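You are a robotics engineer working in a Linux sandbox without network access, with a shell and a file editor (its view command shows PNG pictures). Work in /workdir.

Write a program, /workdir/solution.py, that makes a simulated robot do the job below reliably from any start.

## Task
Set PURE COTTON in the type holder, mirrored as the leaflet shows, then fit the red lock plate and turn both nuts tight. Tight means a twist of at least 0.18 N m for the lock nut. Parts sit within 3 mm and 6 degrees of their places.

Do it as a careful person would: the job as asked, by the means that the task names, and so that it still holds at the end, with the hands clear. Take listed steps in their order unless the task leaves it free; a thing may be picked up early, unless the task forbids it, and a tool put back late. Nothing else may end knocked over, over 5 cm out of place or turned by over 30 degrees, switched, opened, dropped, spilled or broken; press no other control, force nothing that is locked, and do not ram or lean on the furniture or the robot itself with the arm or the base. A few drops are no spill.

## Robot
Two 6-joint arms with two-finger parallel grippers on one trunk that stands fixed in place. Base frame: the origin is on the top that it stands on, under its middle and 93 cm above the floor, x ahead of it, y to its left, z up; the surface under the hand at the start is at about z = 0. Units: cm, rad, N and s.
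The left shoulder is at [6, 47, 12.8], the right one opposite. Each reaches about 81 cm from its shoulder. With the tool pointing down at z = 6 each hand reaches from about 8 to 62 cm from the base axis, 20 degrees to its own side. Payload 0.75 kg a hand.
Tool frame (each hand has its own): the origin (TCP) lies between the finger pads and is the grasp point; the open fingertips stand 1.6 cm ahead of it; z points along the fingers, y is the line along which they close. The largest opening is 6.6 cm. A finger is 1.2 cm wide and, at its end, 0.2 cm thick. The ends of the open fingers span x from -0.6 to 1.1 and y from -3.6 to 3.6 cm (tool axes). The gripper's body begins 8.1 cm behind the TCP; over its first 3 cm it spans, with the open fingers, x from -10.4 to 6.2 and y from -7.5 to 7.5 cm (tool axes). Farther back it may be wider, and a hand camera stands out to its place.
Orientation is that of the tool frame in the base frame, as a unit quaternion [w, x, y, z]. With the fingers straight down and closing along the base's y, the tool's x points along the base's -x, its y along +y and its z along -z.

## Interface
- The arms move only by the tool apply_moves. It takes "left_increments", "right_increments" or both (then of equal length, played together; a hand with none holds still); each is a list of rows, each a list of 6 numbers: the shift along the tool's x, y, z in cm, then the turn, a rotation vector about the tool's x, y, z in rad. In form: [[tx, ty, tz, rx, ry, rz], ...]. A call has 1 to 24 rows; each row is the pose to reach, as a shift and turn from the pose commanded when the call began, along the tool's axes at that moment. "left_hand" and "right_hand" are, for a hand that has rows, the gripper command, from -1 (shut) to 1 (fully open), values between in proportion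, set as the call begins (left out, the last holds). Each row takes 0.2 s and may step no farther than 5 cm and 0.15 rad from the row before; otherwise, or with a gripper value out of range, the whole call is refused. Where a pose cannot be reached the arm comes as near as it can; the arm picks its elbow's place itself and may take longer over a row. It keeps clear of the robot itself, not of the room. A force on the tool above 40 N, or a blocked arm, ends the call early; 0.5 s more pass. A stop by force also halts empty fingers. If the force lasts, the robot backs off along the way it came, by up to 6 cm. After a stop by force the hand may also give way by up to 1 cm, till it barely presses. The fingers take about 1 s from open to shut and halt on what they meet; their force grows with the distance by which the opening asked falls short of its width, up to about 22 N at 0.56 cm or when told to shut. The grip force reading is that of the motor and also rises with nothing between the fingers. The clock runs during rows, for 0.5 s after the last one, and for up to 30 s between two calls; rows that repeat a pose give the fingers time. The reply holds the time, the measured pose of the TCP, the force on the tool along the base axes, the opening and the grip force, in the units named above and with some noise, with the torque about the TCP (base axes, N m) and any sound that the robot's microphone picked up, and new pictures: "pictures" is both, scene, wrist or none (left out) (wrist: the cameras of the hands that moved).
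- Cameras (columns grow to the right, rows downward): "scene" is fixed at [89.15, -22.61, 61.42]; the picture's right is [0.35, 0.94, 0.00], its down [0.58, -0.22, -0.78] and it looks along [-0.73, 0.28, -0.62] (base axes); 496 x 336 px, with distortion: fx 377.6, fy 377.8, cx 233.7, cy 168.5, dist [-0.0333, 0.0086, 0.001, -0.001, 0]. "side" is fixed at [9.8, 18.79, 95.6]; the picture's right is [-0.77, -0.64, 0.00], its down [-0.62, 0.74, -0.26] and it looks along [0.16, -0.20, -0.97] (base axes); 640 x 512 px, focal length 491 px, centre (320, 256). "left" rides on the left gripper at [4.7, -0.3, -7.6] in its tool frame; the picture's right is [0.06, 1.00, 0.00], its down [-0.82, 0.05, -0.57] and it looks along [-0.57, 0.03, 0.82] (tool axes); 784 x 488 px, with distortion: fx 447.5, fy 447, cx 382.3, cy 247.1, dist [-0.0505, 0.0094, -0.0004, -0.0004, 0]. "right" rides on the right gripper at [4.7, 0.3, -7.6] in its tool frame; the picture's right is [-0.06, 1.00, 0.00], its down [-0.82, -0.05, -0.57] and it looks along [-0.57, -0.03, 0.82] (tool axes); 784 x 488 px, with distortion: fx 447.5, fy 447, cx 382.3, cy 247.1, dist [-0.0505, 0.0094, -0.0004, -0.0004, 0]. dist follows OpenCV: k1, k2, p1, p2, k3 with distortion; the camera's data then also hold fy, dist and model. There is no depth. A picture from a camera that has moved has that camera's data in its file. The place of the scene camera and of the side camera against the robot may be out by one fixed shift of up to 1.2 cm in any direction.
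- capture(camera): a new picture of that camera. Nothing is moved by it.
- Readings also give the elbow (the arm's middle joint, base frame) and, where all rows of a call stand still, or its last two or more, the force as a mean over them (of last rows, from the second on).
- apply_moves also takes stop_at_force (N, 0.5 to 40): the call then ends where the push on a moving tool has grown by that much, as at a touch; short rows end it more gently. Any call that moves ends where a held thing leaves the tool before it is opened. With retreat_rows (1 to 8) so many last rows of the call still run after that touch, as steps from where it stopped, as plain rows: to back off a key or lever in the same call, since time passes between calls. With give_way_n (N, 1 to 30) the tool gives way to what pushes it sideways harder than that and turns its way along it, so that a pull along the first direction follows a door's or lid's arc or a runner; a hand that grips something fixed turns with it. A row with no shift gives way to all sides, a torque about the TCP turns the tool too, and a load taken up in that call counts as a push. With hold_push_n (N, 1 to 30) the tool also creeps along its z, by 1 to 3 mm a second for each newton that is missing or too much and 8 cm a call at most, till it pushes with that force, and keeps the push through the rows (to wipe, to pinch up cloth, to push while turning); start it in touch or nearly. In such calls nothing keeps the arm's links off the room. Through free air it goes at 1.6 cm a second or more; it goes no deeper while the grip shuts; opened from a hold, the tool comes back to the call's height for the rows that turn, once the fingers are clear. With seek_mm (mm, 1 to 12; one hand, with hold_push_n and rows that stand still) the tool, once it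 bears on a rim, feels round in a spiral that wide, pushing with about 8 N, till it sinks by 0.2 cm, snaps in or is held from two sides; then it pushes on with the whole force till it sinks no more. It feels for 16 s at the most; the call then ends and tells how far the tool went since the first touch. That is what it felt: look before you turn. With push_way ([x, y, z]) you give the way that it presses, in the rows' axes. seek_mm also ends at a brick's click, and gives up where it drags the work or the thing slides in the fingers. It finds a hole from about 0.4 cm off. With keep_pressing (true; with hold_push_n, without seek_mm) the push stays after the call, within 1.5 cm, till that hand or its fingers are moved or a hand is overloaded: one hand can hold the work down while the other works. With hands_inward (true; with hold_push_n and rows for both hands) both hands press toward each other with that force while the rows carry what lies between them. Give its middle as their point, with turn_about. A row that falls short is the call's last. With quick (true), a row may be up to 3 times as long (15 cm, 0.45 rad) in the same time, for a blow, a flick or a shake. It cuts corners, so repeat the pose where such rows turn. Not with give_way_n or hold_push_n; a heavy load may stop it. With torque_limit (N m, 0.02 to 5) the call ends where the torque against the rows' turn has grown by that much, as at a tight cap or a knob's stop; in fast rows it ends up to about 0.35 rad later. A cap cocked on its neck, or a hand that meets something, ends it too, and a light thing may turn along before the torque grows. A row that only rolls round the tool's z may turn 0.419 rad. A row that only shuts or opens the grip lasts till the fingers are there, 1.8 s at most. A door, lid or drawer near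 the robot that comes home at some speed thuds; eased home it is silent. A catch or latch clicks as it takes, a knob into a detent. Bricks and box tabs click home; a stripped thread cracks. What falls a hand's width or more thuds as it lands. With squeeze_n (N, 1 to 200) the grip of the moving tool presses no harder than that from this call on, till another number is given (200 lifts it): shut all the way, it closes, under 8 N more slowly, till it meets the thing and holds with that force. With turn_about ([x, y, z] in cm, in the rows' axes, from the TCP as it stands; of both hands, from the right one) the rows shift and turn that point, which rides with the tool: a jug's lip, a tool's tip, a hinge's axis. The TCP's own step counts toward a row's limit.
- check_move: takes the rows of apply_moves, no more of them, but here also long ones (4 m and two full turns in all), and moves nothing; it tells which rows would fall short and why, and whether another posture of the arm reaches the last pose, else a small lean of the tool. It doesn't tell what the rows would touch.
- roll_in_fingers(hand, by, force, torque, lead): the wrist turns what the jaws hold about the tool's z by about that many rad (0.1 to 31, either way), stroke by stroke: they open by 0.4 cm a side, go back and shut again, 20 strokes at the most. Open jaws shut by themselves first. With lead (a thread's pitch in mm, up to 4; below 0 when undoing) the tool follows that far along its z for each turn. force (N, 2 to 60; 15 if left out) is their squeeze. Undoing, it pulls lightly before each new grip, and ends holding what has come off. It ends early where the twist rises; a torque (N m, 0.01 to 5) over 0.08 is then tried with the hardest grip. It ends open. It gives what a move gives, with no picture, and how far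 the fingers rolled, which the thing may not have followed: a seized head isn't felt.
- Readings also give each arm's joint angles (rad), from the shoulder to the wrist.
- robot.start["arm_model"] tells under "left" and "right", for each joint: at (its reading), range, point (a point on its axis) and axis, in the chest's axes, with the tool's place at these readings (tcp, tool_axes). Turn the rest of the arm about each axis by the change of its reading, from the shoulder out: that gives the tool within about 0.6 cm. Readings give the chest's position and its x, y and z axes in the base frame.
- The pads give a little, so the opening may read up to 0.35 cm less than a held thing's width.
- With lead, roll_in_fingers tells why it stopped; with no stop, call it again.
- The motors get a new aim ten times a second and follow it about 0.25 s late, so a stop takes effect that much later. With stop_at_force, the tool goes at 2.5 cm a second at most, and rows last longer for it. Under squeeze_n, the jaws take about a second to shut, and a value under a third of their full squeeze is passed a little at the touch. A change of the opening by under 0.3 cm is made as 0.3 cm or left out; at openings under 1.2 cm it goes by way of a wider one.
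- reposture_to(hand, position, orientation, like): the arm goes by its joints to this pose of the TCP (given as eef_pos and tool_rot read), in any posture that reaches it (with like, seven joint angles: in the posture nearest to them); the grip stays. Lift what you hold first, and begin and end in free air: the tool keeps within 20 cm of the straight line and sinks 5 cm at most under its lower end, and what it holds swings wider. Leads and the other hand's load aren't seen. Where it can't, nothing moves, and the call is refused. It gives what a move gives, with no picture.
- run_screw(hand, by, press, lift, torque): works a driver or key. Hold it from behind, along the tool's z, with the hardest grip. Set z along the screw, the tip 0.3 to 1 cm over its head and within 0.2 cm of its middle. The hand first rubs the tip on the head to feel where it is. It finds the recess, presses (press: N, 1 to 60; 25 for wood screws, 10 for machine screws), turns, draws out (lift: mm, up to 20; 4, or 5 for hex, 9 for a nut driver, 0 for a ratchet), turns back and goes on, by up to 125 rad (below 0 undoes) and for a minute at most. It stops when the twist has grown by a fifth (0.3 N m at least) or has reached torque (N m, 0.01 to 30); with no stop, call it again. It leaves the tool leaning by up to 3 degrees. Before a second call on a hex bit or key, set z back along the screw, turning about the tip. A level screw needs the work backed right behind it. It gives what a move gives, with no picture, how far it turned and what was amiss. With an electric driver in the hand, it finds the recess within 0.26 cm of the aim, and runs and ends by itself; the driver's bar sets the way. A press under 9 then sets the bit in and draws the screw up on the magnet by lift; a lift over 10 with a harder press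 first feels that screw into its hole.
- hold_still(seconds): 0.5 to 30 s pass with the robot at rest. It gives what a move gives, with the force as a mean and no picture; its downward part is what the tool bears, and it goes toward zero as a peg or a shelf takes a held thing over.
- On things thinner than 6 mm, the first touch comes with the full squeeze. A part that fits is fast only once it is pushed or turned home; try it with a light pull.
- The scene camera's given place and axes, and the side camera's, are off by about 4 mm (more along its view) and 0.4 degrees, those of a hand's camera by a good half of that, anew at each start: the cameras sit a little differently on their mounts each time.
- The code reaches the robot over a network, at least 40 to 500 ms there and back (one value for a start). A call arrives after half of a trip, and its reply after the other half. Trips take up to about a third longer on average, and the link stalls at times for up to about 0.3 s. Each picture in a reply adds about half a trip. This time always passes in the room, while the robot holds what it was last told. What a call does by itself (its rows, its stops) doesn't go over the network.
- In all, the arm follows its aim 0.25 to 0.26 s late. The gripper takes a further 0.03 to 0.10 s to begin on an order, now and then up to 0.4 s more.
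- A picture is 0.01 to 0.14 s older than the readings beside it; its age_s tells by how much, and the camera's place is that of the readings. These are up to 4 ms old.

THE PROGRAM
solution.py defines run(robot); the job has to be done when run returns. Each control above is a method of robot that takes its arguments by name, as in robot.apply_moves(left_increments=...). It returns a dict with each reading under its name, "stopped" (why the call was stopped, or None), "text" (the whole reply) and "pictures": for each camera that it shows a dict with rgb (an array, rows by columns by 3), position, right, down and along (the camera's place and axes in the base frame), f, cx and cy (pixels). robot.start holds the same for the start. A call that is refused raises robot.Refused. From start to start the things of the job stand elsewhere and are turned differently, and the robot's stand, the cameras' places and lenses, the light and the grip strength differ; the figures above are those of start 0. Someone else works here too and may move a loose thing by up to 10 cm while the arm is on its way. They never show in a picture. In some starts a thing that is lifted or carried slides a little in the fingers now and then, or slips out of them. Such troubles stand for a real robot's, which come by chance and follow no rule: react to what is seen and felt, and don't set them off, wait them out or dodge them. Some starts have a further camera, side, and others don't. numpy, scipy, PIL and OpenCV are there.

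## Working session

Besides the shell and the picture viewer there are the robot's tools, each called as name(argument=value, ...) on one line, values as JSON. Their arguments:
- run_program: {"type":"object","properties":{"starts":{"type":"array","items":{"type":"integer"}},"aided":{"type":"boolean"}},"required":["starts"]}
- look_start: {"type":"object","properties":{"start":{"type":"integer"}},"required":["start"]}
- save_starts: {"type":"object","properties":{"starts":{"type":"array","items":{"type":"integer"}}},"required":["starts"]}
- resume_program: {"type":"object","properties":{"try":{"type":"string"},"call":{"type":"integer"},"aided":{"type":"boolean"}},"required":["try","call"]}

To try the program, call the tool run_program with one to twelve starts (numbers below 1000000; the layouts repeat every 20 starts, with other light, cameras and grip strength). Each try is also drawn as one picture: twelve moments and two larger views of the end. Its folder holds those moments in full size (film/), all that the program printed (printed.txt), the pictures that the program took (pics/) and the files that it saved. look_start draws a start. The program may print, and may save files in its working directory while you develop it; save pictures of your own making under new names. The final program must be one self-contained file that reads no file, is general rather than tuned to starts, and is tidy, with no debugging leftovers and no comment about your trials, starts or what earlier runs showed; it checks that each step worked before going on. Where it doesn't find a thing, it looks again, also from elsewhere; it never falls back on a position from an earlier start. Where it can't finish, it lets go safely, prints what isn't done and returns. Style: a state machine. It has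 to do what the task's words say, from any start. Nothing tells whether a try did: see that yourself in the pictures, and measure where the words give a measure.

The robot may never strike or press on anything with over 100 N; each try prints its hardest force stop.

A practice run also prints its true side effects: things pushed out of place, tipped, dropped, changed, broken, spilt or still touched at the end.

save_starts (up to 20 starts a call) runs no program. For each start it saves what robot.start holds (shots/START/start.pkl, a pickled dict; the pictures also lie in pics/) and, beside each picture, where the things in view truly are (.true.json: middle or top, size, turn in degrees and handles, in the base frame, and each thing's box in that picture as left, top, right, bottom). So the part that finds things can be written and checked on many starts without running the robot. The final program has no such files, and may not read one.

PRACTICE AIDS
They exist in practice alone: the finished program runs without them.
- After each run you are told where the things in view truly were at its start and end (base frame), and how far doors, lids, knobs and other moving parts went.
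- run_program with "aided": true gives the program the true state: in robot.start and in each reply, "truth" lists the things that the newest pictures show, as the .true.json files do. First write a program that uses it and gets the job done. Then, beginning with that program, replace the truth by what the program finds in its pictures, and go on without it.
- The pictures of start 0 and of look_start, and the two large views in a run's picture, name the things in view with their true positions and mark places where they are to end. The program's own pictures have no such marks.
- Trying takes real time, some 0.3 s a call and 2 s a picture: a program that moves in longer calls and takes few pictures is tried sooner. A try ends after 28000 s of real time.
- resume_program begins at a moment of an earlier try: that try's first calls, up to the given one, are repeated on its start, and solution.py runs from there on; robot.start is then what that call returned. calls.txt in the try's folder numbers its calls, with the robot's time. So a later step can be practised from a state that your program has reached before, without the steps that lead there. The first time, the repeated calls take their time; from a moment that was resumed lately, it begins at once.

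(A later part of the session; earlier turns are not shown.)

run_program(starts=[103,104,106,100,108,109,111,114,117,107,118,101], aided=true)

```text
start 103: the program ran to its end; ended at 148 s after 75 calls; force stops 0; side effects: none; picture: runs/020_start103/film.png
truly, at the start (base frame, cm): type holder middle [32.8, 5.9, 2.7], turned -176.0 degrees; diamond type middle [42.1, -8.1, 2.3], turned -175.0 degrees; letter e type middle [37.8, -2.1, 2.3], turned 109.0 degrees; letter r type middle [46.7, 1.0, 2.3], turned -140.0 degrees; letter u type middle [50.7, -15.7, 2.3], turned 120.0 degrees; letter p type middle [35.5, -13.7, 2.3], turned -105.0 degrees; diamond type middle [43.9, -18.7, 2.3], turned -26.0 degrees; letter n type middle [28.8, -22.3, 2.3], turned -68.0 degrees; letter o type middle [22.9, 17.5, 2.3], turned 115.0 degrees; letter t type middle [18.4, -20.8, 0.8], turned -177.0 degrees; letter t type middle [18.4, 24.3, 1.1], turned -111.0 degrees; letter o type middle [51.3, 4.1, 2.3], turned -103.0 degrees; letter c type middle [30.8, -10.8, 2.3], turned 162.0 degrees; lock plate middle [50.4, 11.6, 1.6], turned -99.0 degrees; lock nut middle [48.0, -9.7, 1.8], turned 46.0 degrees; lock nut middle [20.1, 6.5, 1.1], turned -137.0 degrees
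truly, at the end (base frame, cm): type holder middle [32.8, 5.9, 2.7], turned -176.0 degrees; diamond type middle [42.1, -8.1, 2.3], turned -175.0 degrees; letter e type middle [37.8, -2.1, 2.3], turned 109.0 degrees; letter r type middle [46.7, 1.0, 2.3], turned -140.0 degrees; letter u type middle [50.7, -15.7, 2.3], turned 120.0 degrees; letter p type middle [35.5, -13.7, 2.3], turned -105.0 degrees; diamond type middle [43.9, -18.7, 2.3], turned -26.0 degrees; letter n type middle [28.8, -22.3, 2.3], turned -68.0 degrees; letter o type middle [22.9, 17.5, 2.3], turned 115.0 degrees; letter t type middle [18.4, -20.8, 0.8], turned -177.0 degrees; letter t type middle [18.4, 24.3, 1.1], turned -111.0 degrees; letter o type middle [51.3, 4.1, 2.3], turned -103.0 degrees; letter c type middle [30.8, -10.8, 2.3], turned 162.0 degrees; lock plate middle [50.4, 11.6, 1.6], turned -99.0 degrees; lock nut middle [48.0, -9.7, 1.8], turned 46.0 degrees; lock nut middle [20.1, 6.5, 1.1], turned -137.0 degrees

      holder 0.86 off [-0.09  0.05  0.03  0.07  0.27 -0.18] at [32.05  6.09] -176.1 true [32.8, 5.9] -176.0
   look #5 right t=26
      holder 0.84 off [ 0.02 -0.05  0.02 -0.4   0.12 -0.08] at [31.92  6.17] -176.0 true [32.8, 5.9] -176.0
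   look #6 right t=28
      holder 0.92 off [ 0.01 -0.13  0.09 -0.27  0.12  0.03] at [31.93  6.23] -176.1 true [32.8, 5.9] -176.0
begin_survey t=28 cpu=3 right
survey t=28 cpu=3 right
   look #7 right t=31
   look #8 right t=34
   look #9 right t=37
   look #10 right t=40
   look #11 right t=43
   look #12 right t=47
   look #13 right t=50
calibrate t=55 cpu=4 left
   look #14 left t=59
      holder 0.86 off [-1.65  0.14 -1.01 -1.35  3.45 -2.4 ] at [33.59  6.05] -178.6 true [32.8, 5.9] -176.0
   look #15 left t=62
      holder 0.88 off [ 0.06  0.12 -0.11  0.22  0.04 -0.23] at [32.32  5.7 ] -177.0 true [32.8, 5.9] -176.0
   look #16 left t=66
      holder 0.90 off [-0.06  0.42  0.11  0.56  0.44 -0.14] at [32.49  5.36] -176.9 true [32.8, 5.9] -176.0
   look #17 left t=70
      holder 0.88 off [-0.11 -0.09 -0.   -0.34  0.07 -0.01] at [32.47  5.82] -176.5 true [32.8, 5.9] -176.0
   look #18 left t=74
      holder 0.91 off [-0.06 -0.   -0.08 -0.07  0.13  0.01] at [32.45  5.69] -176.5 true [32.8, 5.9] -176.0
survey t=74 cpu=6 left
   look #19 left t=79
   look #20 left t=81
   mat [37.    0.25] 0.0 parts 16
      diamond@[41.67 -8.4   2.27]y6t0
      C@[ 30.26 -11.07   2.29]y162t0
      P@[ 34.98 -14.02   2.27]y-105t0
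      lock nut@[19.67  6.3   0.65]y0t0
      U@[ 50.3  -16.19   2.26]y119t0
      diamond@[ 43.39 -19.18   2.28]y154t0
      lock nut@[ 47.56 -10.05   1.79]y0t0
      ?type@[ 49.16 -29.17   1.07]y0t0
      ?type@[ 28.65 -26.57   1.08]y0t0
      N@[ 28.19 -22.67   2.26]y111t0
      ?type@[ 17.94 -21.08   1.07]y0t0
      ?type@[18.09 24.21  1.07]y0t0
      E@[37.33 -2.45  2.27]y110t0
      O@[51.05  3.76  2.29]y76t0
      R@[46.4   0.6   2.27]y-141t0
      lock plate@[50.05 11.18  1.61]y-99t0
candidate [18.09 24.21  1.07] True True
   look #21 left t=85
   look #22 left t=92
   look #23 left t=96
   look #24 left t=100
candidate [20.1  6.5  1.1] True True
   look #25 left t=105
   look #26 left t=109
   look #27 left t=114
   look #28 left t=117
candidate [ 17.94 -21.08   1.07] True True
   look #29 left t=122
   look #30 left t=127
   look #31 right t=137
   look #32 right t=140
candidate [ 28.65 -26.57   1.08] False False
   look #33 right t=145
candidate [ 49.16 -29.17   1.07] False False
   look #34 right t=148

start 104: the program ran to its end; ended at 155 s after 72 calls; force stops 0; side effects: none; picture: runs/020_start104/film.png
truly, at the start (base frame, cm): type holder middle [34.0, 0.6, 2.7], turned -90.0 degrees; diamond type middle [42.1, 13.5, 2.3], turned 96.0 degrees; letter e type middle [23.6, -25.5, 1.1], turned 0.0 degrees; letter r type middle [36.3, 17.5, 2.3], turned -102.0 degrees; letter u type middle [22.0, -14.4, 2.3], turned -19.0 degrees; letter p type middle [49.9, -16.6, 2.3], turned -38.0 degrees; diamond type middle [45.2, -13.2, 2.3], turned -139.0 degrees; letter n type middle [44.5, -18.7, 2.3], turned -13.0 degrees; letter o type middle [45.6, 21.5, 2.3], turned 110.0 degrees; letter t type middle [43.7, 4.4, 2.3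], turned 45.0 degrees; letter t type middle [50.7, 15.8, 2.3], turned 161.0 degrees; letter o type middle [24.4, -8.2, 2.3], turned 164.0 degrees; letter c type middle [34.5, -12.8, 2.3], turned -118.0 degrees; lock plate middle [20.2, 22.2, 1.3], turned -6.0 degrees; lock nut middle [26.3, -4.2, 1.8], turned -96.0 degrees; lock nut middle [24.2, 7.0, 1.8], turned -100.0 degrees
truly, at the end (base frame, cm): type holder middle [34.0, 0.6, 2.7], turned -90.0 degrees; diamond type middle [42.1, 13.5, 2.3], turned 96.0 degrees; letter e type middle [23.6, -25.5, 1.1], turned 0.0 degrees; letter r type middle [36.3, 17.5, 2.3], turned -102.0 degrees; letter u type middle [22.0, -14.4, 2.3], turned -19.0 degrees; letter p type middle [49.9, -16.6, 2.3], turned -38.0 degrees; diamond type middle [45.2, -13.2, 2.3], turned -139.0 degrees; letter n type middle [44.5, -18.7, 2.3], turned -13.0 degrees; letter o type middle [45.6, 21.5, 2.3], turned 110.0 degrees; letter t type middle [43.7, 4.4, 2.3], turned 45.0 degrees; letter t type middle [50.7, 15.8, 2.3], turned 161.0 degrees; letter o type middle [24.4, -8.2, 2.3], turned 164.0 degrees; letter c type middle [34.5, -12.8, 2.3], turned -118.0 degrees; lock plate middle [20.2, 22.2, 1.3], turned -6.0 degrees; lock nut middle [26.3, -4.2, 1.8], turned -96.0 degrees; lock nut middle [24.2, 7.0, 1.8], turned -100.0 degrees
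=17
      holder 0.81 off [ 0.1   0.03 -0.01  0.02  0.11 -0.13] at [33.65 -0.13] -91.9 true [34.0, 0.6] -90.0
   look #4 right t=22
      holder 0.86 off [ 0.15  0.25  0.05  0.34 -0.04 -0.13] at [33.9  -0.17] -91.4 true [34.0, 0.6] -90.0
   look #5 right t=28
      holder 0.88 off [-0.07 -0.08  0.16 -0.36  0.53 -0.05] at [33.63  0.16] -90.4 true [34.0, 0.6] -90.0
   look #6 right t=32
      holder 0.87 off [-0.21  0.03  0.1  -0.18  0.74 -0.21] at [33.8   0.24] -90.9 true [34.0, 0.6] -90.0
begin_survey t=32 cpu=3 right
survey t=32 cpu=3 right
   look #7 right t=35
   look #8 right t=38
   look #9 right t=41
   look #10 right t=45
   look #11 right t=48
   look #12 right t=52
   look #13 right t=55
calibrate t=61 cpu=5 left
   look #14 left t=69
      holder 0.92 off [-1.22  1.22  0.21  2.15  2.52 -1.28] at [35.   1.2] -91.9 true [34.0, 0.6] -90.0
   look #15 left t=72
      holder 0.85 off [ 0.01 -0.11 -0.1  -0.15  0.01 -0.2 ] at [33.62  0.02] -90.8 true [34.0, 0.6] -90.0
   look #16 left t=76
      holder 0.84 off [ 0.08  0.08  0.07  0.38  0.12 -0.05] at [33.83 -0.07] -90.7 true [34.0, 0.6] -90.0
   look #17 left t=81
      holder 0.90 off [-0.01  0.1   0.04  0.06 -0.17  0.1 ] at [33.79  0.05] -90.5 true [34.0, 0.6] -90.0
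   look #18 left t=84
      holder 0.89 off [ 0.    0.14 -0.04  0.18 -0.3  -0.07] at [33.86  0.02] -90.7 true [34.0, 0.6] -90.0
survey t=84 cpu=6 left
   look #19 left t=89
   look #20 left t=94
   look #21 left t=97
   look #22 left t=100
   mat [37.25  0.  ] 0.0 parts 15
      T@[43.65  3.78  2.26]y45t0
      ?type@[36.22 16.57  2.2 ]y0t0
      lock nut@[23.97  6.59  1.76]y-0t0
      lock plate@[20.21 22.3   0.37]y-6t0
      diamond@[ 44.79 -13.98   2.25]y41t0
      P@[ 49.5  -17.46   2.25]y-39t0
      N@[ 44.03 -19.5    2.27]y166t0
      ?type@[ 50.22 -28.91   1.07]y0t0
      O@[45.64 20.95  2.28]y109t0
      O@[24.14 -8.7   2.27]y163t0
      C@[ 34.24 -13.54   2.29]y-119t0
      T@[50.87 15.01  2.26]y160t0
      U@[ 21.71 -15.03   2.24]y-19t0
      ?type@[ 23.   -25.83   1.07]y0t0
      lock nut@[26.16 -4.77  1.76]y0t0
candidate [20.2 22.2  1.3] True True
   look #23 left t=105
   look #24 left t=109
   look #25 left t=115
   look #26 left t=118
candidate [36.22 16.57  2.2 ] True False
   look #27 left t=123
   look #28 left t=127
candidate [ 23.   -25.83   1.07] True True
   look #29 left t=132
   look #30 right t=141
   look #31 right t=146
   look #32 right t=150
candidate [ 50.22 -28.91   1.07] False False
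   look #33 right t=154

start 106: the program ran to its end; ended at 170 s after 82 calls; force stops 0; side effects: none; picture: runs/020_start106/film.png
truly, at the start (base frame, cm): type holder middle [39.1, -6.1, 2.7], turned -96.0 degrees; diamond type middle [23.8, -0.7, 2.3], turned 30.0 degrees; letter e type middle [52.3, -16.7, 2.3], turned -24.0 degrees; letter r type middle [29.0, 19.2, 2.3], turned 39.0 degrees; letter u type middle [23.1, -21.8, 2.3], turned -14.0 degrees; letter p type middle [55.9, -5.9, 0.9], turned 72.0 degrees; diamond type middle [47.7, -11.4, 2.3], turned 97.0 degrees; letter n type middle [18.3, -17.0, 1.1], turned -70.0 degrees; letter o type middle [42.3, 9.9, 2.3], turned -62.0 degrees; letter t type middle [30.6, -10.9, 2.3], turned -31.0 degrees; letter t type middle [33.4, 14.3, 2.3], turned 66.0 degrees; letter o type middle [49.1, -6.2, 2.3], turned 123.0 degrees; letter c type middle [26.1, 5.8, 2.3], turned 113.0 degrees; lock plate middle [50.9, 10.3, 1.6], turned 177.0 degrees; lock nut middle [43.9, 20.6, 1.8], turned 98.0 degrees; lock nut middle [48.6, 19.3, 1.8], turned -154.0 degrees
truly, at the end (base frame, cm): type holder middle [39.1, -6.1, 2.7], turned -96.0 degrees; diamond type middle [23.8, -0.7, 2.3], turned 30.0 degrees; letter e type middle [52.3, -16.7, 2.3], turned -24.0 degrees; letter r type middle [29.0, 19.2, 2.3], turned 39.0 degrees; letter u type middle [23.1, -21.8, 2.3], turned -14.0 degrees; letter p type middle [55.9, -5.9, 0.9], turned 72.0 degrees; diamond type middle [47.7, -11.4, 2.3], turned 97.0 degrees; letter n type middle [18.3, -17.0, 1.1], turned -70.0 degrees; letter o type middle [42.3, 9.9, 2.3], turned -62.0 degrees; letter t type middle [30.6, -10.9, 2.3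], turned -31.0 degrees; letter t type middle [33.4, 14.3, 2.3], turned 66.0 degrees; letter o type middle [49.1, -6.2, 2.3], turned 123.0 degrees; letter c type middle [26.1, 5.8, 2.3], turned 113.0 degrees; lock plate middle [50.9, 10.3, 1.6], turned 177.0 degrees; lock nut middle [43.9, 20.6, 1.8], turned 98.0 degrees; lock nut middle [48.6, 19.3, 1.8], turned -154.0 degrees
-6.1] -96.0
   look #4 right t=20
      holder 0.81 off [-0.01  0.19 -0.   -0.05  0.2  -0.19] at [39.45 -6.93] -97.9 true [39.1, -6.1] -96.0
   look #5 right t=26
      holder 0.89 off [-0.06 -0.14 -0.02 -0.4   0.04  0.06] at [39.2  -6.88] -97.1 true [39.1, -6.1] -96.0
   look #6 right t=28
      holder 0.93 off [-0.12  0.01 -0.   -0.05  0.24 -0.07] at [39.36 -6.8 ] -97.0 true [39.1, -6.1] -96.0
begin_survey t=28 cpu=3 right
survey t=28 cpu=3 right
   look #7 right t=32
   look #8 right t=35
   look #9 right t=38
   look #10 right t=41
   look #11 right t=44
   look #12 right t=48
   look #13 right t=51
calibrate t=57 cpu=5 left
   look #14 left t=64
      holder 0.94 off [-2.25 -0.36 -0.64 -1.93  1.64  1.24] at [39.25 -4.63] -95.7 true [39.1, -6.1] -96.0
   look #15 left t=67
      holder 0.90 off [ 0.11 -0.01  0.23 -0.3  -0.57 -0.01] at [38.94 -6.65] -96.4 true [39.1, -6.1] -96.0
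   look #16 left t=70
      holder 0.85 off [ 0.14 -0.07  0.11 -0.23 -0.15 -0.14] at [38.88 -6.66] -96.5 true [39.1, -6.1] -96.0
   look #17 left t=75
      holder 0.89 off [-0.06  0.14 -0.06  0.35 -0.14 -0.22] at [39.13 -6.5 ] -96.6 true [39.1, -6.1] -96.0
   look #18 left t=78
      holder 0.89 off [-0.04  0.04 -0.12  0.03 -0.19 -0.13] at [39.02 -6.49] -96.6 true [39.1, -6.1] -96.0
survey t=78 cpu=6 left
   look #19 left t=80
   look #20 left t=84
   look #21 left t=87
   mat [37.5   0.25] 0.0 parts 13
      ?type@[29.03 18.57  2.2 ]y0t0
      lock plate@[50.71  9.94  1.61]y176t0
      U@[ 22.81 -22.19   2.24]y-14t0
      ?type@[ 18.07 -17.45   1.07]y0t0
      diamond@[ 47.67 -11.88   2.26]y97t0
      E@[ 52.25 -17.26   2.26]y-25t0
      ?type@[55.92 -6.35  1.07]y0t0
      ?type@[ 50.49 -28.57   1.07]y0t0
      O@[42.63  9.26  2.29]y118t0
      lock nut@[49.09 18.6   1.77]y-0t0
      lock nut@[44.39 19.99  1.74]y-0t0
      ?type@[48.84 -6.72  2.2 ]y0t0
      ?type@[26.47  5.07  2.2 ]y0t0
candidate [29.03 18.57  2.2 ] True False
   look #22 left t=91
   look #23 left t=95
candidate [26.47  5.07  2.2 ] True False
   look #24 left t=98
   look #25 left t=102
candidate [55.92 -6.35  1.07] True True
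   look #26 left t=107
   look #27 right t=119
   look #28 left t=129
   look #29 left t=134
candidate [48.84 -6.72  2.2 ] True False
   look #30 left t=137
   look #31 right t=146
candidate [ 18.07 -17.45   1.07] True True
   look #32 right t=150
   look #33 right t=154
   look #34 right t=161
   look #35 right t=164
candidate [ 50.49 -28.57   1.07] False False
   look #36 right t=170

start 100: the program ran to its end; ended at 144 s after 74 calls; force stops 0; side effects: none; picture: runs/020_start100/film.png
truly, at the start (base frame, cm): type holder middle [26.1, -6.6, 2.7], turned 83.0 degrees; diamond type middle [20.3, 20.9, 1.1], turned 166.0 degrees; letter e type middle [36.6, -12.0, 2.3], turned -56.0 degrees; letter r type middle [51.8, 9.3, 1.1], turned 84.0 degrees; letter u type middle [35.3, -7.8, 2.3], turned 149.0 degrees; letter p type middle [43.5, 14.7, 2.3], turned -13.0 degrees; diamond type middle [34.8, 2.5, 2.3], turned 118.0 degrees; letter n type middle [34.4, 7.8, 2.3], turned -156.0 degrees; letter o type middle [21.1, 13.5, 2.3], turned 174.0 degrees; letter t type middle [46.6, -23.5, 2.3], turned 113.0 degrees; letter t type middle [27.5, 14.6, 2.3], turned 131.0 degrees; letter o type middle [38.7, -25.2, 2.3], turned 28.0 degrees; letter c type middle [17.5, -0.8, 2.3], turned 150.0 degrees; lock plate middle [46.0, 1.1, 1.6], turned 17.0 degrees; lock nut middle [45.2, -8.9, 1.8], turned -105.0 degrees; lock nut middle [32.2, -23.1, 1.8], turned 40.0 degrees
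truly, at the end (base frame, cm): type holder middle [26.1, -6.6, 2.7], turned 83.0 degrees; diamond type middle [20.3, 20.9, 1.1], turned 166.0 degrees; letter e type middle [36.6, -12.0, 2.3], turned -56.0 degrees; letter r type middle [51.8, 9.3, 1.1], turned 84.0 degrees; letter u type middle [35.3, -7.8, 2.3], turned 149.0 degrees; letter p type middle [43.5, 14.7, 2.3], turned -13.0 degrees; diamond type middle [34.8, 2.5, 2.3], turned 118.0 degrees; letter n type middle [34.4, 7.8, 2.3], turned -156.0 degrees; letter o type middle [21.1, 13.5, 2.3], turned 174.0 degrees; letter t type middle [46.6, -23.5, 2.3], turned 113.0 degrees; letter t type middle [27.5, 14.6, 2.3], turned 131.0 degrees; letter o type middle [38.7, -25.2, 2.3], turned 28.0 degrees; letter c type middle [17.5, -0.8, 2.3], turned 150.0 degrees; lock plate middle [46.0, 1.1, 1.6], turned 17.0 degrees; lock nut middle [45.2, -8.9, 1.8], turned -105.0 degrees; lock nut middle [32.2, -23.1, 1.8], turned 40.0 degrees
 0.87 off [-0.02 -0.06  0.01  0.2  -0.    0.12] at [26.51 -6.57] 82.6 true [26.1, -6.6] 83.0
   look #4 right t=19
      holder 0.82 off [ 0.12 -0.23  0.08 -0.19  0.08  0.02] at [26.78 -6.46] 82.7 true [26.1, -6.6] 83.0
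   look #5 right t=25
      holder 0.84 off [ 0.04  0.2  -0.1   0.21  0.17  0.04] at [26.37 -6.54] 83.2 true [26.1, -6.6] 83.0
   look #6 right t=28
      holder 0.85 off [ 0.14  0.29 -0.13  0.41 -0.24  0.23] at [26.26 -6.35] 83.5 true [26.1, -6.6] 83.0
begin_survey t=28 cpu=3 right
survey t=28 cpu=3 right
   look #7 right t=31
   look #8 right t=34
   look #9 right t=37
   look #10 right t=40
   look #11 right t=44
   look #12 right t=47
   look #13 right t=51
calibrate t=56 cpu=5 left
   look #14 left t=64
      holder 0.90 off [-0.7   0.1  -0.09 -1.62  0.42  2.01] at [26.37 -7.07] 85.3 true [26.1, -6.6] 83.0
   look #15 left t=66
      holder 0.87 off [-0.01  0.05 -0.05  0.09 -0.19  0.07] at [26.22 -6.3 ] 83.8 true [26.1, -6.6] 83.0
   look #16 left t=70
      holder 0.88 off [ 0.02 -0.03 -0.01 -0.15 -0.71 -0.38] at [26.36 -6.31] 83.2 true [26.1, -6.6] 83.0
   look #17 left t=76
      holder 0.87 off [-0.07 -0.07  0.08 -0.51 -0.02 -0.14] at [26.46 -6.44] 83.4 true [26.1, -6.6] 83.0
   look #18 left t=78
      holder 0.87 off [-0.04 -0.05 -0.03  0.05  0.11 -0.16] at [26.44 -6.4 ] 83.3 true [26.1, -6.6] 83.0
survey t=78 cpu=6 left
   look #19 left t=82
   look #20 left t=84
   look #21 left t=86
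   look #22 left t=89
   mat [32.75 -4.25] 1.0 parts 16
      T@[27.5  15.02  2.27]y132t0
      N@[34.55  8.21  2.26]y23t0
      diamond@[35.02  2.87  2.26]y118t0
      O@[21.25 13.77  2.3 ]y-5t0
      ?type@[20.41 21.24  1.07]y0t0
      ?type@[17.81 -0.18  2.2 ]y0t0
      T@[ 47.18 -23.22   2.25]y113t0
      U@[35.61 -7.54  2.26]y150t0
      ?type@[ 46.24 -32.91   1.08]y0t0
      lock nut@[45.59 -8.52  1.79]y-0t0
      O@[ 39.35 -24.96   2.29]y28t0
      E@[ 37.07 -11.69   2.26]y-54t0
      lock nut@[ 32.76 -22.9    1.78]y-0t0
      P@[43.66 15.17  2.26]y-13t0
      ?type@[51.54  9.92  1.07]y0t0
      lock plate@[46.43  1.6   1.57]y17t0
candidate [20.41 21.24  1.07] True True
   look #23 left t=93
   look #24 left t=97
   look #25 left t=102
   look #26 left t=105
candidate [51.54  9.92  1.07] True True
   look #27 left t=112
   look #28 left t=115
   look #29 left t=123
   look #30 left t=127
candidate [17.81 -0.18  2.2 ] True False
   look #31 left t=130
   look #32 left t=134
candidate [ 46.24 -32.91   1.08] False False
   look #33 right t=144

start 108: the program ran to its end; ended at 210 s after 96 calls; force stops 0; side effects: none; picture: runs/020_start108/film.png
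truly, at the start (base frame, cm): type holder middle [29.0, -4.4, 2.7], turned -90.0 degrees; diamond type middle [36.9, -14.7, 2.3], turned -7.0 degrees; letter e type middle [48.2, -12.2, 2.3], turned 42.0 degrees; letter r type middle [18.3, -1.3, 2.3], turned -72.0 degrees; letter u type middle [13.2, -11.8, 1.1], turned 77.0 degrees; letter p type middle [47.1, -6.4, 2.3], turned 63.0 degrees; diamond type middle [13.3, -23.6, 1.1], turned -119.0 degrees; letter n type middle [21.9, -21.6, 2.3], turned 129.0 degrees; letter o type middle [24.7, 11.2, 2.3], turned 47.0 degrees; letter t type middle [43.1, -20.3, 2.3], turned 56.0 degrees; letter t type middle [40.5, 17.1, 2.3], turned -101.0 degrees; letter o type middle [28.8, -30.1, 1.1], turned 148.0 degrees; letter c type middle [13.4, -4.8, 0.9], turned -177.0 degrees; lock plate middle [43.0, 2.1, 1.6], turned -54.0 degrees; lock nut middle [20.3, -11.8, 1.8], turned 159.0 degrees; lock nut middle [30.7, -23.3, 1.8], turned 95.0 degrees
truly, at the end (base frame, cm): type holder middle [29.0, -4.4, 2.7], turned -90.0 degrees; diamond type middle [36.9, -14.7, 2.3], turned -7.0 degrees; letter e type middle [48.2, -12.2, 2.3], turned 42.0 degrees; letter r type middle [18.3, -1.3, 2.3], turned -72.0 degrees; letter u type middle [13.2, -11.8, 1.1], turned 77.0 degrees; letter p type middle [47.1, -6.4, 2.3], turned 63.0 degrees; diamond type middle [13.3, -23.6, 1.1], turned -119.0 degrees; letter n type middle [21.9, -21.6, 2.3], turned 129.0 degrees; letter o type middle [24.7, 11.2, 2.3], turned 47.0 degrees; letter t type middle [43.1, -20.3, 2.3], turned 56.0 degrees; letter t type middle [40.5, 17.1, 2.3], turned -101.0 degrees; letter o type middle [28.8, -30.1, 1.1], turned 148.0 degrees; letter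 c type middle [13.4, -4.8, 0.9], turned -177.0 degrees; lock plate middle [43.0, 2.1, 1.6], turned -54.0 degrees; lock nut middle [20.3, -11.8, 1.8], turned 159.0 degrees; lock nut middle [30.7, -23.3, 1.8], turned 95.0 degrees
 cpu=3 right
   look #7 right t=35
   look #8 right t=38
   look #9 right t=41
   look #10 right t=44
   look #11 right t=48
   look #12 right t=52
   look #13 right t=56
calibrate t=62 cpu=5 left
   look #14 left t=66
      holder 0.87 off [ 0.43  0.88 -0.45  2.39 -0.21 -2.66] at [29.5  -4.82] -92.9 true [29.0, -4.4] -90.0
   look #15 left t=69
      holder 0.80 off [ 0.04 -0.03 -0.06 -0.08  0.12 -0.09] at [28.55 -4.42] -90.3 true [29.0, -4.4] -90.0
   look #16 left t=78
      holder 0.82 off [ 0.12 -0.03  0.04  0.04 -0.    0.  ] at [28.61 -4.52] -90.3 true [29.0, -4.4] -90.0
   look #17 left t=83
      holder 0.85 off [0.01 0.13 0.11 0.46 0.21 0.19] at [28.75 -4.41] -90.1 true [29.0, -4.4] -90.0
   look #18 left t=91
      holder 0.80 off [ 0.09  0.05  0.14  0.32 -0.04 -0.08] at [28.67 -4.52] -90.2 true [29.0, -4.4] -90.0
survey t=91 cpu=6 left
   look #19 left t=100
   look #20 left t=103
   look #21 left t=105
   look #22 left t=108
   mat [32.25 -4.5 ] 0.0 parts 17
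      ?type@[18.39 -1.48  2.2 ]y0t0
      ?type@[14.22 -5.03  1.07]y0t0
      lock nut@[ 19.86 -11.87   1.77]y-0t0
      ?type@[ 12.92 -23.26   1.07]y0t0
      ?type@[ 41.35 -33.48   1.08]y0t0
      O@[24.43 11.29  2.29]y46t0
      T@[40.14 17.27  2.27]y-100t0
      T@[ 42.9  -20.45   2.25]y56t0
      E@[ 48.05 -12.27   2.27]y44t0
      ?type@[ 45.34 -33.41   1.08]y0t0
      diamond@[ 36.68 -14.85   2.25]y173t0
      ?type@[ 28.59 -30.42   1.07]y0t0
      lock nut@[ 30.4  -23.45   1.78]y-0t0
      ?type@[ 21.94 -21.36   2.2 ]y0t0
      ?type@[ 13.72 -11.89   1.07]y0t0
      P@[46.94 -6.4   2.26]y62t0
      lock plate@[42.9   2.03  1.59]y-54t0
candidate [18.39 -1.48  2.2 ] True False
   look #23 left t=113
   look #24 left t=117
candidate [14.22 -5.03  1.07] True True
   look #25 left t=122
   look #26 left t=127
   look #27 left t=132
   look #28 left t=135
candidate [ 13.72 -11.89   1.07] True True
   look #29 left t=140
   look #30 left t=145
   look #31 right t=155
   look #32 right t=158
candidate [ 21.94 -21.36   2.2 ] True False
   look #33 right t=163
   look #34 right t=167
candidate [ 12.92 -23.26   1.07] True True
   look #35 right t=172
   look #36 right t=176
   look #37 right t=181
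   look #38 right t=185
candidate [ 28.59 -30.42   1.07] True True
   look #39 right t=190
   look #40 right t=194
   look #41 right t=200
   look #42 right t=203
candidate [ 45.34 -33.41   1.08] False False
   look #43 right t=207
candidate [ 41.35 -33.48   1.08] False False
   look #44 right t=210

start 109: the program ran to its end; ended at 161 s after 83 calls; force stops 0; side effects: none; picture: runs/020_start109/film.png
truly, at the start (base frame, cm): type holder middle [34.0, 0.6, 2.7], turned -90.0 degrees; diamond type middle [37.0, 19.2, 2.3], turned 178.0 degrees; letter e type middle [26.5, 1.7, 2.3], turned 134.0 degrees; letter r type middle [55.6, 12.1, 0.9], turned -103.0 degrees; letter u type middle [28.1, -15.7, 2.3], turned 75.0 degrees; letter p type middle [18.8, -9.3, 1.1], turned -90.0 degrees; diamond type middle [47.0, -21.3, 2.3], turned 7.0 degrees; letter n type middle [23.8, -6.0, 2.3], turned 65.0 degrees; letter o type middle [22.3, 1.1, 2.3], turned 172.0 degrees; letter t type middle [38.8, -21.8, 2.3], turned 72.0 degrees; letter t type middle [53.6, -0.3, 2.3], turned 15.0 degrees; letter o type middle [33.7, -21.8, 2.3], turned 10.0 degrees; letter c type middle [22.7, 20.4, 2.3], turned 116.0 degrees; lock plate middle [45.9, 3.0, 1.6], turned -107.0 degrees; lock nut middle [31.7, 14.3, 1.8], turned 8.0 degrees; lock nut middle [35.4, -16.1, 1.8], turned -97.0 degrees
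truly, at the end (base frame, cm): type holder middle [34.0, 0.6, 2.7], turned -90.0 degrees; diamond type middle [37.0, 19.2, 2.3], turned 178.0 degrees; letter e type middle [26.5, 1.7, 2.3], turned 134.0 degrees; letter r type middle [55.6, 12.1, 0.9], turned -103.0 degrees; letter u type middle [28.1, -15.7, 2.3], turned 75.0 degrees; letter p type middle [18.8, -9.3, 1.1], turned -90.0 degrees; diamond type middle [47.0, -21.3, 2.3], turned 7.0 degrees; letter n type middle [23.8, -6.0, 2.3], turned 65.0 degrees; letter o type middle [22.3, 1.1, 2.3], turned 172.0 degrees; letter t type middle [38.8, -21.8, 2.3], turned 72.0 degrees; letter t type middle [53.6, -0.3, 2.3], turned 15.0 degrees; letter o type middle [33.7, -21.8, 2.3], turned 10.0 degrees; letter c type middle [22.7, 20.4, 2.3], turned 116.0 degrees; lock plate middle [45.9, 3.0, 1.6], turned -107.0 degrees; lock nut middle [31.7, 14.3, 1.8], turned 8.0 degrees; lock nut middle [35.4, -16.1, 1.8], turned -97.0 degrees
 -90.1 true [34.0, 0.6] -90.0
   look #6 right t=29
      holder 0.89 off [-0.15  0.01  0.   -0.2   0.29 -0.24] at [34.33  0.38] -90.6 true [34.0, 0.6] -90.0
begin_survey t=29 cpu=3 right
survey t=29 cpu=3 right
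   look #7 right t=32
   look #8 right t=35
   look #9 right t=38
   look #10 right t=41
   look #11 right t=44
   look #12 right t=47
   look #13 right t=50
   look #14 right t=54
calibrate t=58 cpu=5 left
   look #15 left t=66
      holder 0.93 off [ 0.47 -0.02 -0.38  1.57 -0.43 -2.85] at [34.31 -0.22] -93.2 true [34.0, 0.6] -90.0
   look #16 left t=69
      holder 0.83 off [ 0.07 -0.01  0.02  0.17 -0.19  0.08] at [33.73  0.55] -89.6 true [34.0, 0.6] -90.0
   look #17 left t=72
      holder 0.80 off [ 0.01  0.05 -0.04  0.35  0.02  0.12] at [33.72  0.63] -89.4 true [34.0, 0.6] -90.0
   look #18 left t=77
      holder 0.84 off [-0.07  0.12 -0.01  0.59  0.03 -0.05] at [33.76  0.73] -89.5 true [34.0, 0.6] -90.0
   look #19 left t=79
      holder 0.88 off [-0.01  0.17 -0.03  0.48 -0.04  0.03] at [33.81  0.69] -89.5 true [34.0, 0.6] -90.0
survey t=79 cpu=6 left
   look #20 left t=82
   mat [37.25  0.75] 0.0 parts 16
      ?type@[26.41  1.73  2.2 ]y0t0
      T@[53.38  0.17  2.26]y16t0
      ?type@[ 28.39 -15.51   2.2 ]y0t0
      lock nut@[ 35.14 -15.96   1.75]y-0t0
      ?type@[ 27.56 -27.88   1.07]y0t0
      ?type@[18.63 -9.33  1.07]y0t0
      ?type@[55.14 12.4   1.07]y0t0
      lock plate@[45.51  3.06  1.68]y-106t0
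      O@[ 33.56 -21.64   2.28]y10t0
      ?type@[23.76 -6.16  2.2 ]y0t0
      ?type@[22.35 20.22  2.2 ]y0t0
      lock nut@[31.27 14.37  1.77]y-0t0
      diamond@[ 46.85 -21.23   2.26]y7t0
      T@[ 38.6  -21.78   2.26]y72t0
      ?type@[ 49.   -28.53   1.07]y0t0
      diamond@[36.62 19.35  2.26]y-0t0
candidate [22.35 20.22  2.2 ] True False
   look #21 left t=87
   look #22 left t=90
candidate [55.14 12.4   1.07] True True
   look #23 left t=95
   look #24 left t=99
   look #25 left t=107
   look #26 left t=112
candidate [26.41  1.73  2.2 ] True False
   look #27 left t=115
   look #28 left t=120
candidate [23.76 -6.16  2.2 ] True False
   look #29 left t=123
   look #30 left t=126
candidate [18.63 -9.33  1.07] True True
   look #31 left t=130
   look #32 left t=134
   look #33 right t=143
   look #34 right t=146
candidate [ 28.39 -15.51   2.2 ] True False
   look #35 right t=151
   look #36 right t=155
candidate [ 27.56 -27.88   1.07] False False
   look #37 right t=158
candidate [ 49.   -28.53   1.07] False False
   look #38 right t=161

start 111: the program ran to its end; ended at 150 s after 77 calls; force stops 0; side effects: none; picture: runs/020_start111/film.png
truly, at the start (base frame, cm): type holder middle [27.4, -0.4, 2.7], turned -76.0 degrees; diamond type middle [52.1, 12.2, 2.3], turned 94.0 degrees; letter e type middle [53.6, -13.4, 2.3], turned -40.0 degrees; letter r type middle [45.8, 17.7, 2.3], turned 18.0 degrees; letter u type middle [32.8, -25.1, 1.1], turned -22.0 degrees; letter p type middle [40.1, -0.8, 2.3], turned -83.0 degrees; diamond type middle [39.5, -15.5, 2.3], turned -74.0 degrees; letter n type middle [41.5, -25.0, 1.0], turned -27.0 degrees; letter o type middle [37.4, -6.8, 2.3], turned 47.0 degrees; letter t type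 middle [34.8, -16.7, 2.3], turned -104.0 degrees; letter t type middle [46.6, 23.2, 2.3], turned 97.0 degrees; letter o type middle [28.4, -14.9, 2.3], turned 96.0 degrees; letter c type middle [50.0, 17.2, 2.3], turned -111.0 degrees; lock plate middle [47.5, 5.8, 1.6], turned 81.0 degrees; lock nut middle [40.3, 20.1, 1.8], turned 108.0 degrees; lock nut middle [22.3, 11.9, 1.8], turned -178.0 degrees
truly, at the end (base frame, cm): type holder middle [27.4, -0.4, 2.7], turned -76.0 degrees; diamond type middle [52.1, 12.2, 2.3], turned 94.0 degrees; letter e type middle [53.6, -13.4, 2.3], turned -40.0 degrees; letter r type middle [45.8, 17.7, 2.3], turned 18.0 degrees; letter u type middle [32.8, -25.1, 1.1], turned -22.0 degrees; letter p type middle [40.1, -0.8, 2.3], turned -83.0 degrees; diamond type middle [39.5, -15.5, 2.3], turned -74.0 degrees; letter n type middle [41.5, -25.0, 1.0], turned -27.0 degrees; letter o type middle [37.4, -6.8, 2.3], turned 47.0 degrees; letter t type middle [34.8, -16.7, 2.3], turned -104.0 degrees; letter t type middle [46.6, 23.2, 2.3], turned 97.0 degrees; letter o type middle [28.4, -14.9, 2.3], turned 96.0 degrees; letter c type middle [50.0, 17.2, 2.3], turned -111.0 degrees; lock plate middle [47.5, 5.8, 1.6], turned 81.0 degrees; lock nut middle [40.3, 20.1, 1.8], turned 108.0 degrees; lock nut middle [22.3, 11.9, 1.8], turned -178.0 degrees
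#5 right t=24
      holder 0.82 off [-0.11 -0.14 -0.01 -0.28  0.2   0.1 ] at [28.16 -1.24] -76.8 true [27.4, -0.4] -76.0
   look #6 right t=27
      holder 0.87 off [-0.17 -0.05 -0.06 -0.11  0.32 -0.17] at [28.22 -1.11] -77.0 true [27.4, -0.4] -76.0
begin_survey t=27 cpu=3 right
survey t=27 cpu=3 right
   look #7 right t=31
   look #8 right t=34
   look #9 right t=37
   look #10 right t=40
   look #11 right t=42
   look #12 right t=45
   look #13 right t=48
calibrate t=52 cpu=4 left
   look #14 left t=56
      holder 0.94 off [-0.22 -1.02 -0.44  0.55 -0.67  1.98] at [27.29 -1.22] -74.9 true [27.4, -0.4] -76.0
   look #15 left t=59
      holder 0.90 off [-0.1   0.02 -0.12  0.33 -0.04 -0.04] at [27.23 -0.57] -75.5 true [27.4, -0.4] -76.0
   look #16 left t=67
      holder 0.89 off [ 0.29  0.18  0.1   0.5  -0.76  0.22] at [27.44 -0.89] -75.1 true [27.4, -0.4] -76.0
   look #17 left t=74
      holder 0.92 off [-0.05  0.03  0.04  0.43 -0.54  0.23] at [27.14 -0.55] -75.1 true [27.4, -0.4] -76.0
   look #18 left t=79
      holder 0.88 off [ 0.    0.09  0.05  0.11 -0.16  0.13] at [27.17 -0.51] -75.4 true [27.4, -0.4] -76.0
survey t=79 cpu=6 left
   look #19 left t=82
   look #20 left t=84
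   look #21 left t=87
   mat [37.25  0.5 ] 0.0 parts 18
      diamond@[ 39.42 -15.54   2.25]y107t0
      ?type@[22.4  11.79  2.19]y0t0
      lock plate@[47.28  6.03  1.54]y81t0
      E@[ 53.56 -13.31   2.25]y-40t0
      ?type@[ 50.67 -28.06   1.07]y0t0
      ?type@[ 41.63 -24.89   1.07]y0t0
      ?type@[ 44.41 -29.99   1.07]y0t0
      ?type@[ 32.96 -25.23   1.07]y0t0
      diamond@[51.93 12.29  2.25]y94t0
      R@[45.5  17.76  2.27]y18t0
      C@[49.73 17.3   2.28]y-112t0
      T@[46.24 23.32  2.27]y97t0
      lock nut@[39.92 20.14  1.75]y-0t0
      O@[ 28.11 -15.02   2.28]y97t0
      T@[ 34.57 -16.81   2.25]y-104t0
      O@[37.1  -6.81  2.28]y48t0
      P@[39.8  -0.74  2.27]y-81t0
      ?type@[ 47.34 -29.76   1.07]y0t0
candidate [22.4  11.79  2.19] True False
   look #22 left t=92
   look #23 left t=99
candidate [ 41.63 -24.89   1.07] True True
   look #24 right t=106
   look #25 right t=110
   look #26 right t=115
   look #27 right t=118
candidate [ 32.96 -25.23   1.07] True True
   look #28 right t=124
   look #29 right t=129
   look #30 right t=133
   look #31 right t=136
candidate [ 50.67 -28.06   1.07] False False
   look #32 right t=141
candidate [ 47.34 -29.76   1.07] False False
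   look #33 right t=148
candidate [ 44.41 -29.99   1.07] False False
   look #34 right t=149

start 114: the program ran to its end; ended at 157 s after 76 calls; force stops 0; side effects: none; picture: runs/020_start114/film.png
truly, at the start (base frame, cm): type holder middle [27.4, -3.6, 2.7], turned -26.0 degrees; diamond type middle [18.6, 21.0, 1.0], turned 156.0 degrees; letter e type middle [46.0, -18.2, 2.3], turned -28.0 degrees; letter r type middle [30.5, 25.8, 0.9], turned 63.0 degrees; letter u type middle [28.6, 10.6, 2.3], turned 99.0 degrees; letter p type middle [51.7, -1.0, 2.3], turned 76.0 degrees; diamond type middle [46.3, -13.8, 2.3], turned 90.0 degrees; letter n type middle [40.9, -24.8, 1.0], turned 71.0 degrees; letter o type middle [47.8, 13.0, 2.3], turned 28.0 degrees; letter t type middle [42.6, -7.3, 2.3], turned 52.0 degrees; letter t type middle [50.1, 16.9, 2.3], turned -13.0 degrees; letter o type middle [42.7, 1.1, 2.3], turned 72.0 degrees; letter c type middle [36.0, 21.3, 2.3], turned 177.0 degrees; lock plate middle [21.2, 10.3, 1.6], turned 2.0 degrees; lock nut middle [38.2, 11.3, 1.8], turned -55.0 degrees; lock nut middle [52.7, 9.2, 1.8], turned -176.0 degrees
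truly, at the end (base frame, cm): type holder middle [27.4, -3.6, 2.7], turned -26.0 degrees; diamond type middle [18.6, 21.0, 1.0], turned 156.0 degrees; letter e type middle [46.0, -18.2, 2.3], turned -28.0 degrees; letter r type middle [30.5, 25.8, 0.9], turned 63.0 degrees; letter u type middle [28.6, 10.6, 2.3], turned 99.0 degrees; letter p type middle [51.7, -1.0, 2.3], turned 76.0 degrees; diamond type middle [46.3, -13.8, 2.3], turned 90.0 degrees; letter n type middle [40.9, -24.8, 1.0], turned 71.0 degrees; letter o type middle [47.8, 13.0, 2.3], turned 28.0 degrees; letter t type middle [42.6, -7.3, 2.3], turned 52.0 degrees; letter t type middle [50.1, 16.9, 2.3], turned -13.0 degrees; letter o type middle [42.7, 1.1, 2.3], turned 72.0 degrees; letter c type middle [36.0, 21.3, 2.3], turned 177.0 degrees; lock plate middle [21.2, 10.3, 1.6], turned 2.0 degrees; lock nut middle [38.2, 11.3, 1.8], turned -55.0 degrees; lock nut middle [52.7, 9.2, 1.8], turned -176.0 degrees
3] -26.0 true [27.4, -3.6] -26.0
   look #4 right t=22
      holder 0.88 off [ 0.12  0.08 -0.01  0.3   0.05 -0.25] at [26.92 -3.56] -26.2 true [27.4, -3.6] -26.0
   look #5 right t=27
      holder 0.88 off [ 0.03 -0.    0.07  0.16  0.06 -0.07] at [26.85 -3.62] -25.8 true [27.4, -3.6] -26.0
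   look #6 right t=31
      holder 0.93 off [ 0.01  0.18  0.03  0.54 -0.03 -0.06] at [26.92 -3.46] -26.0 true [27.4, -3.6] -26.0
begin_survey t=31 cpu=3 right
survey t=31 cpu=3 right
   look #7 right t=34
   look #8 right t=37
   look #9 right t=41
   look #10 right t=44
   look #11 right t=47
   look #12 right t=50
   look #13 right t=54
calibrate t=59 cpu=4 left
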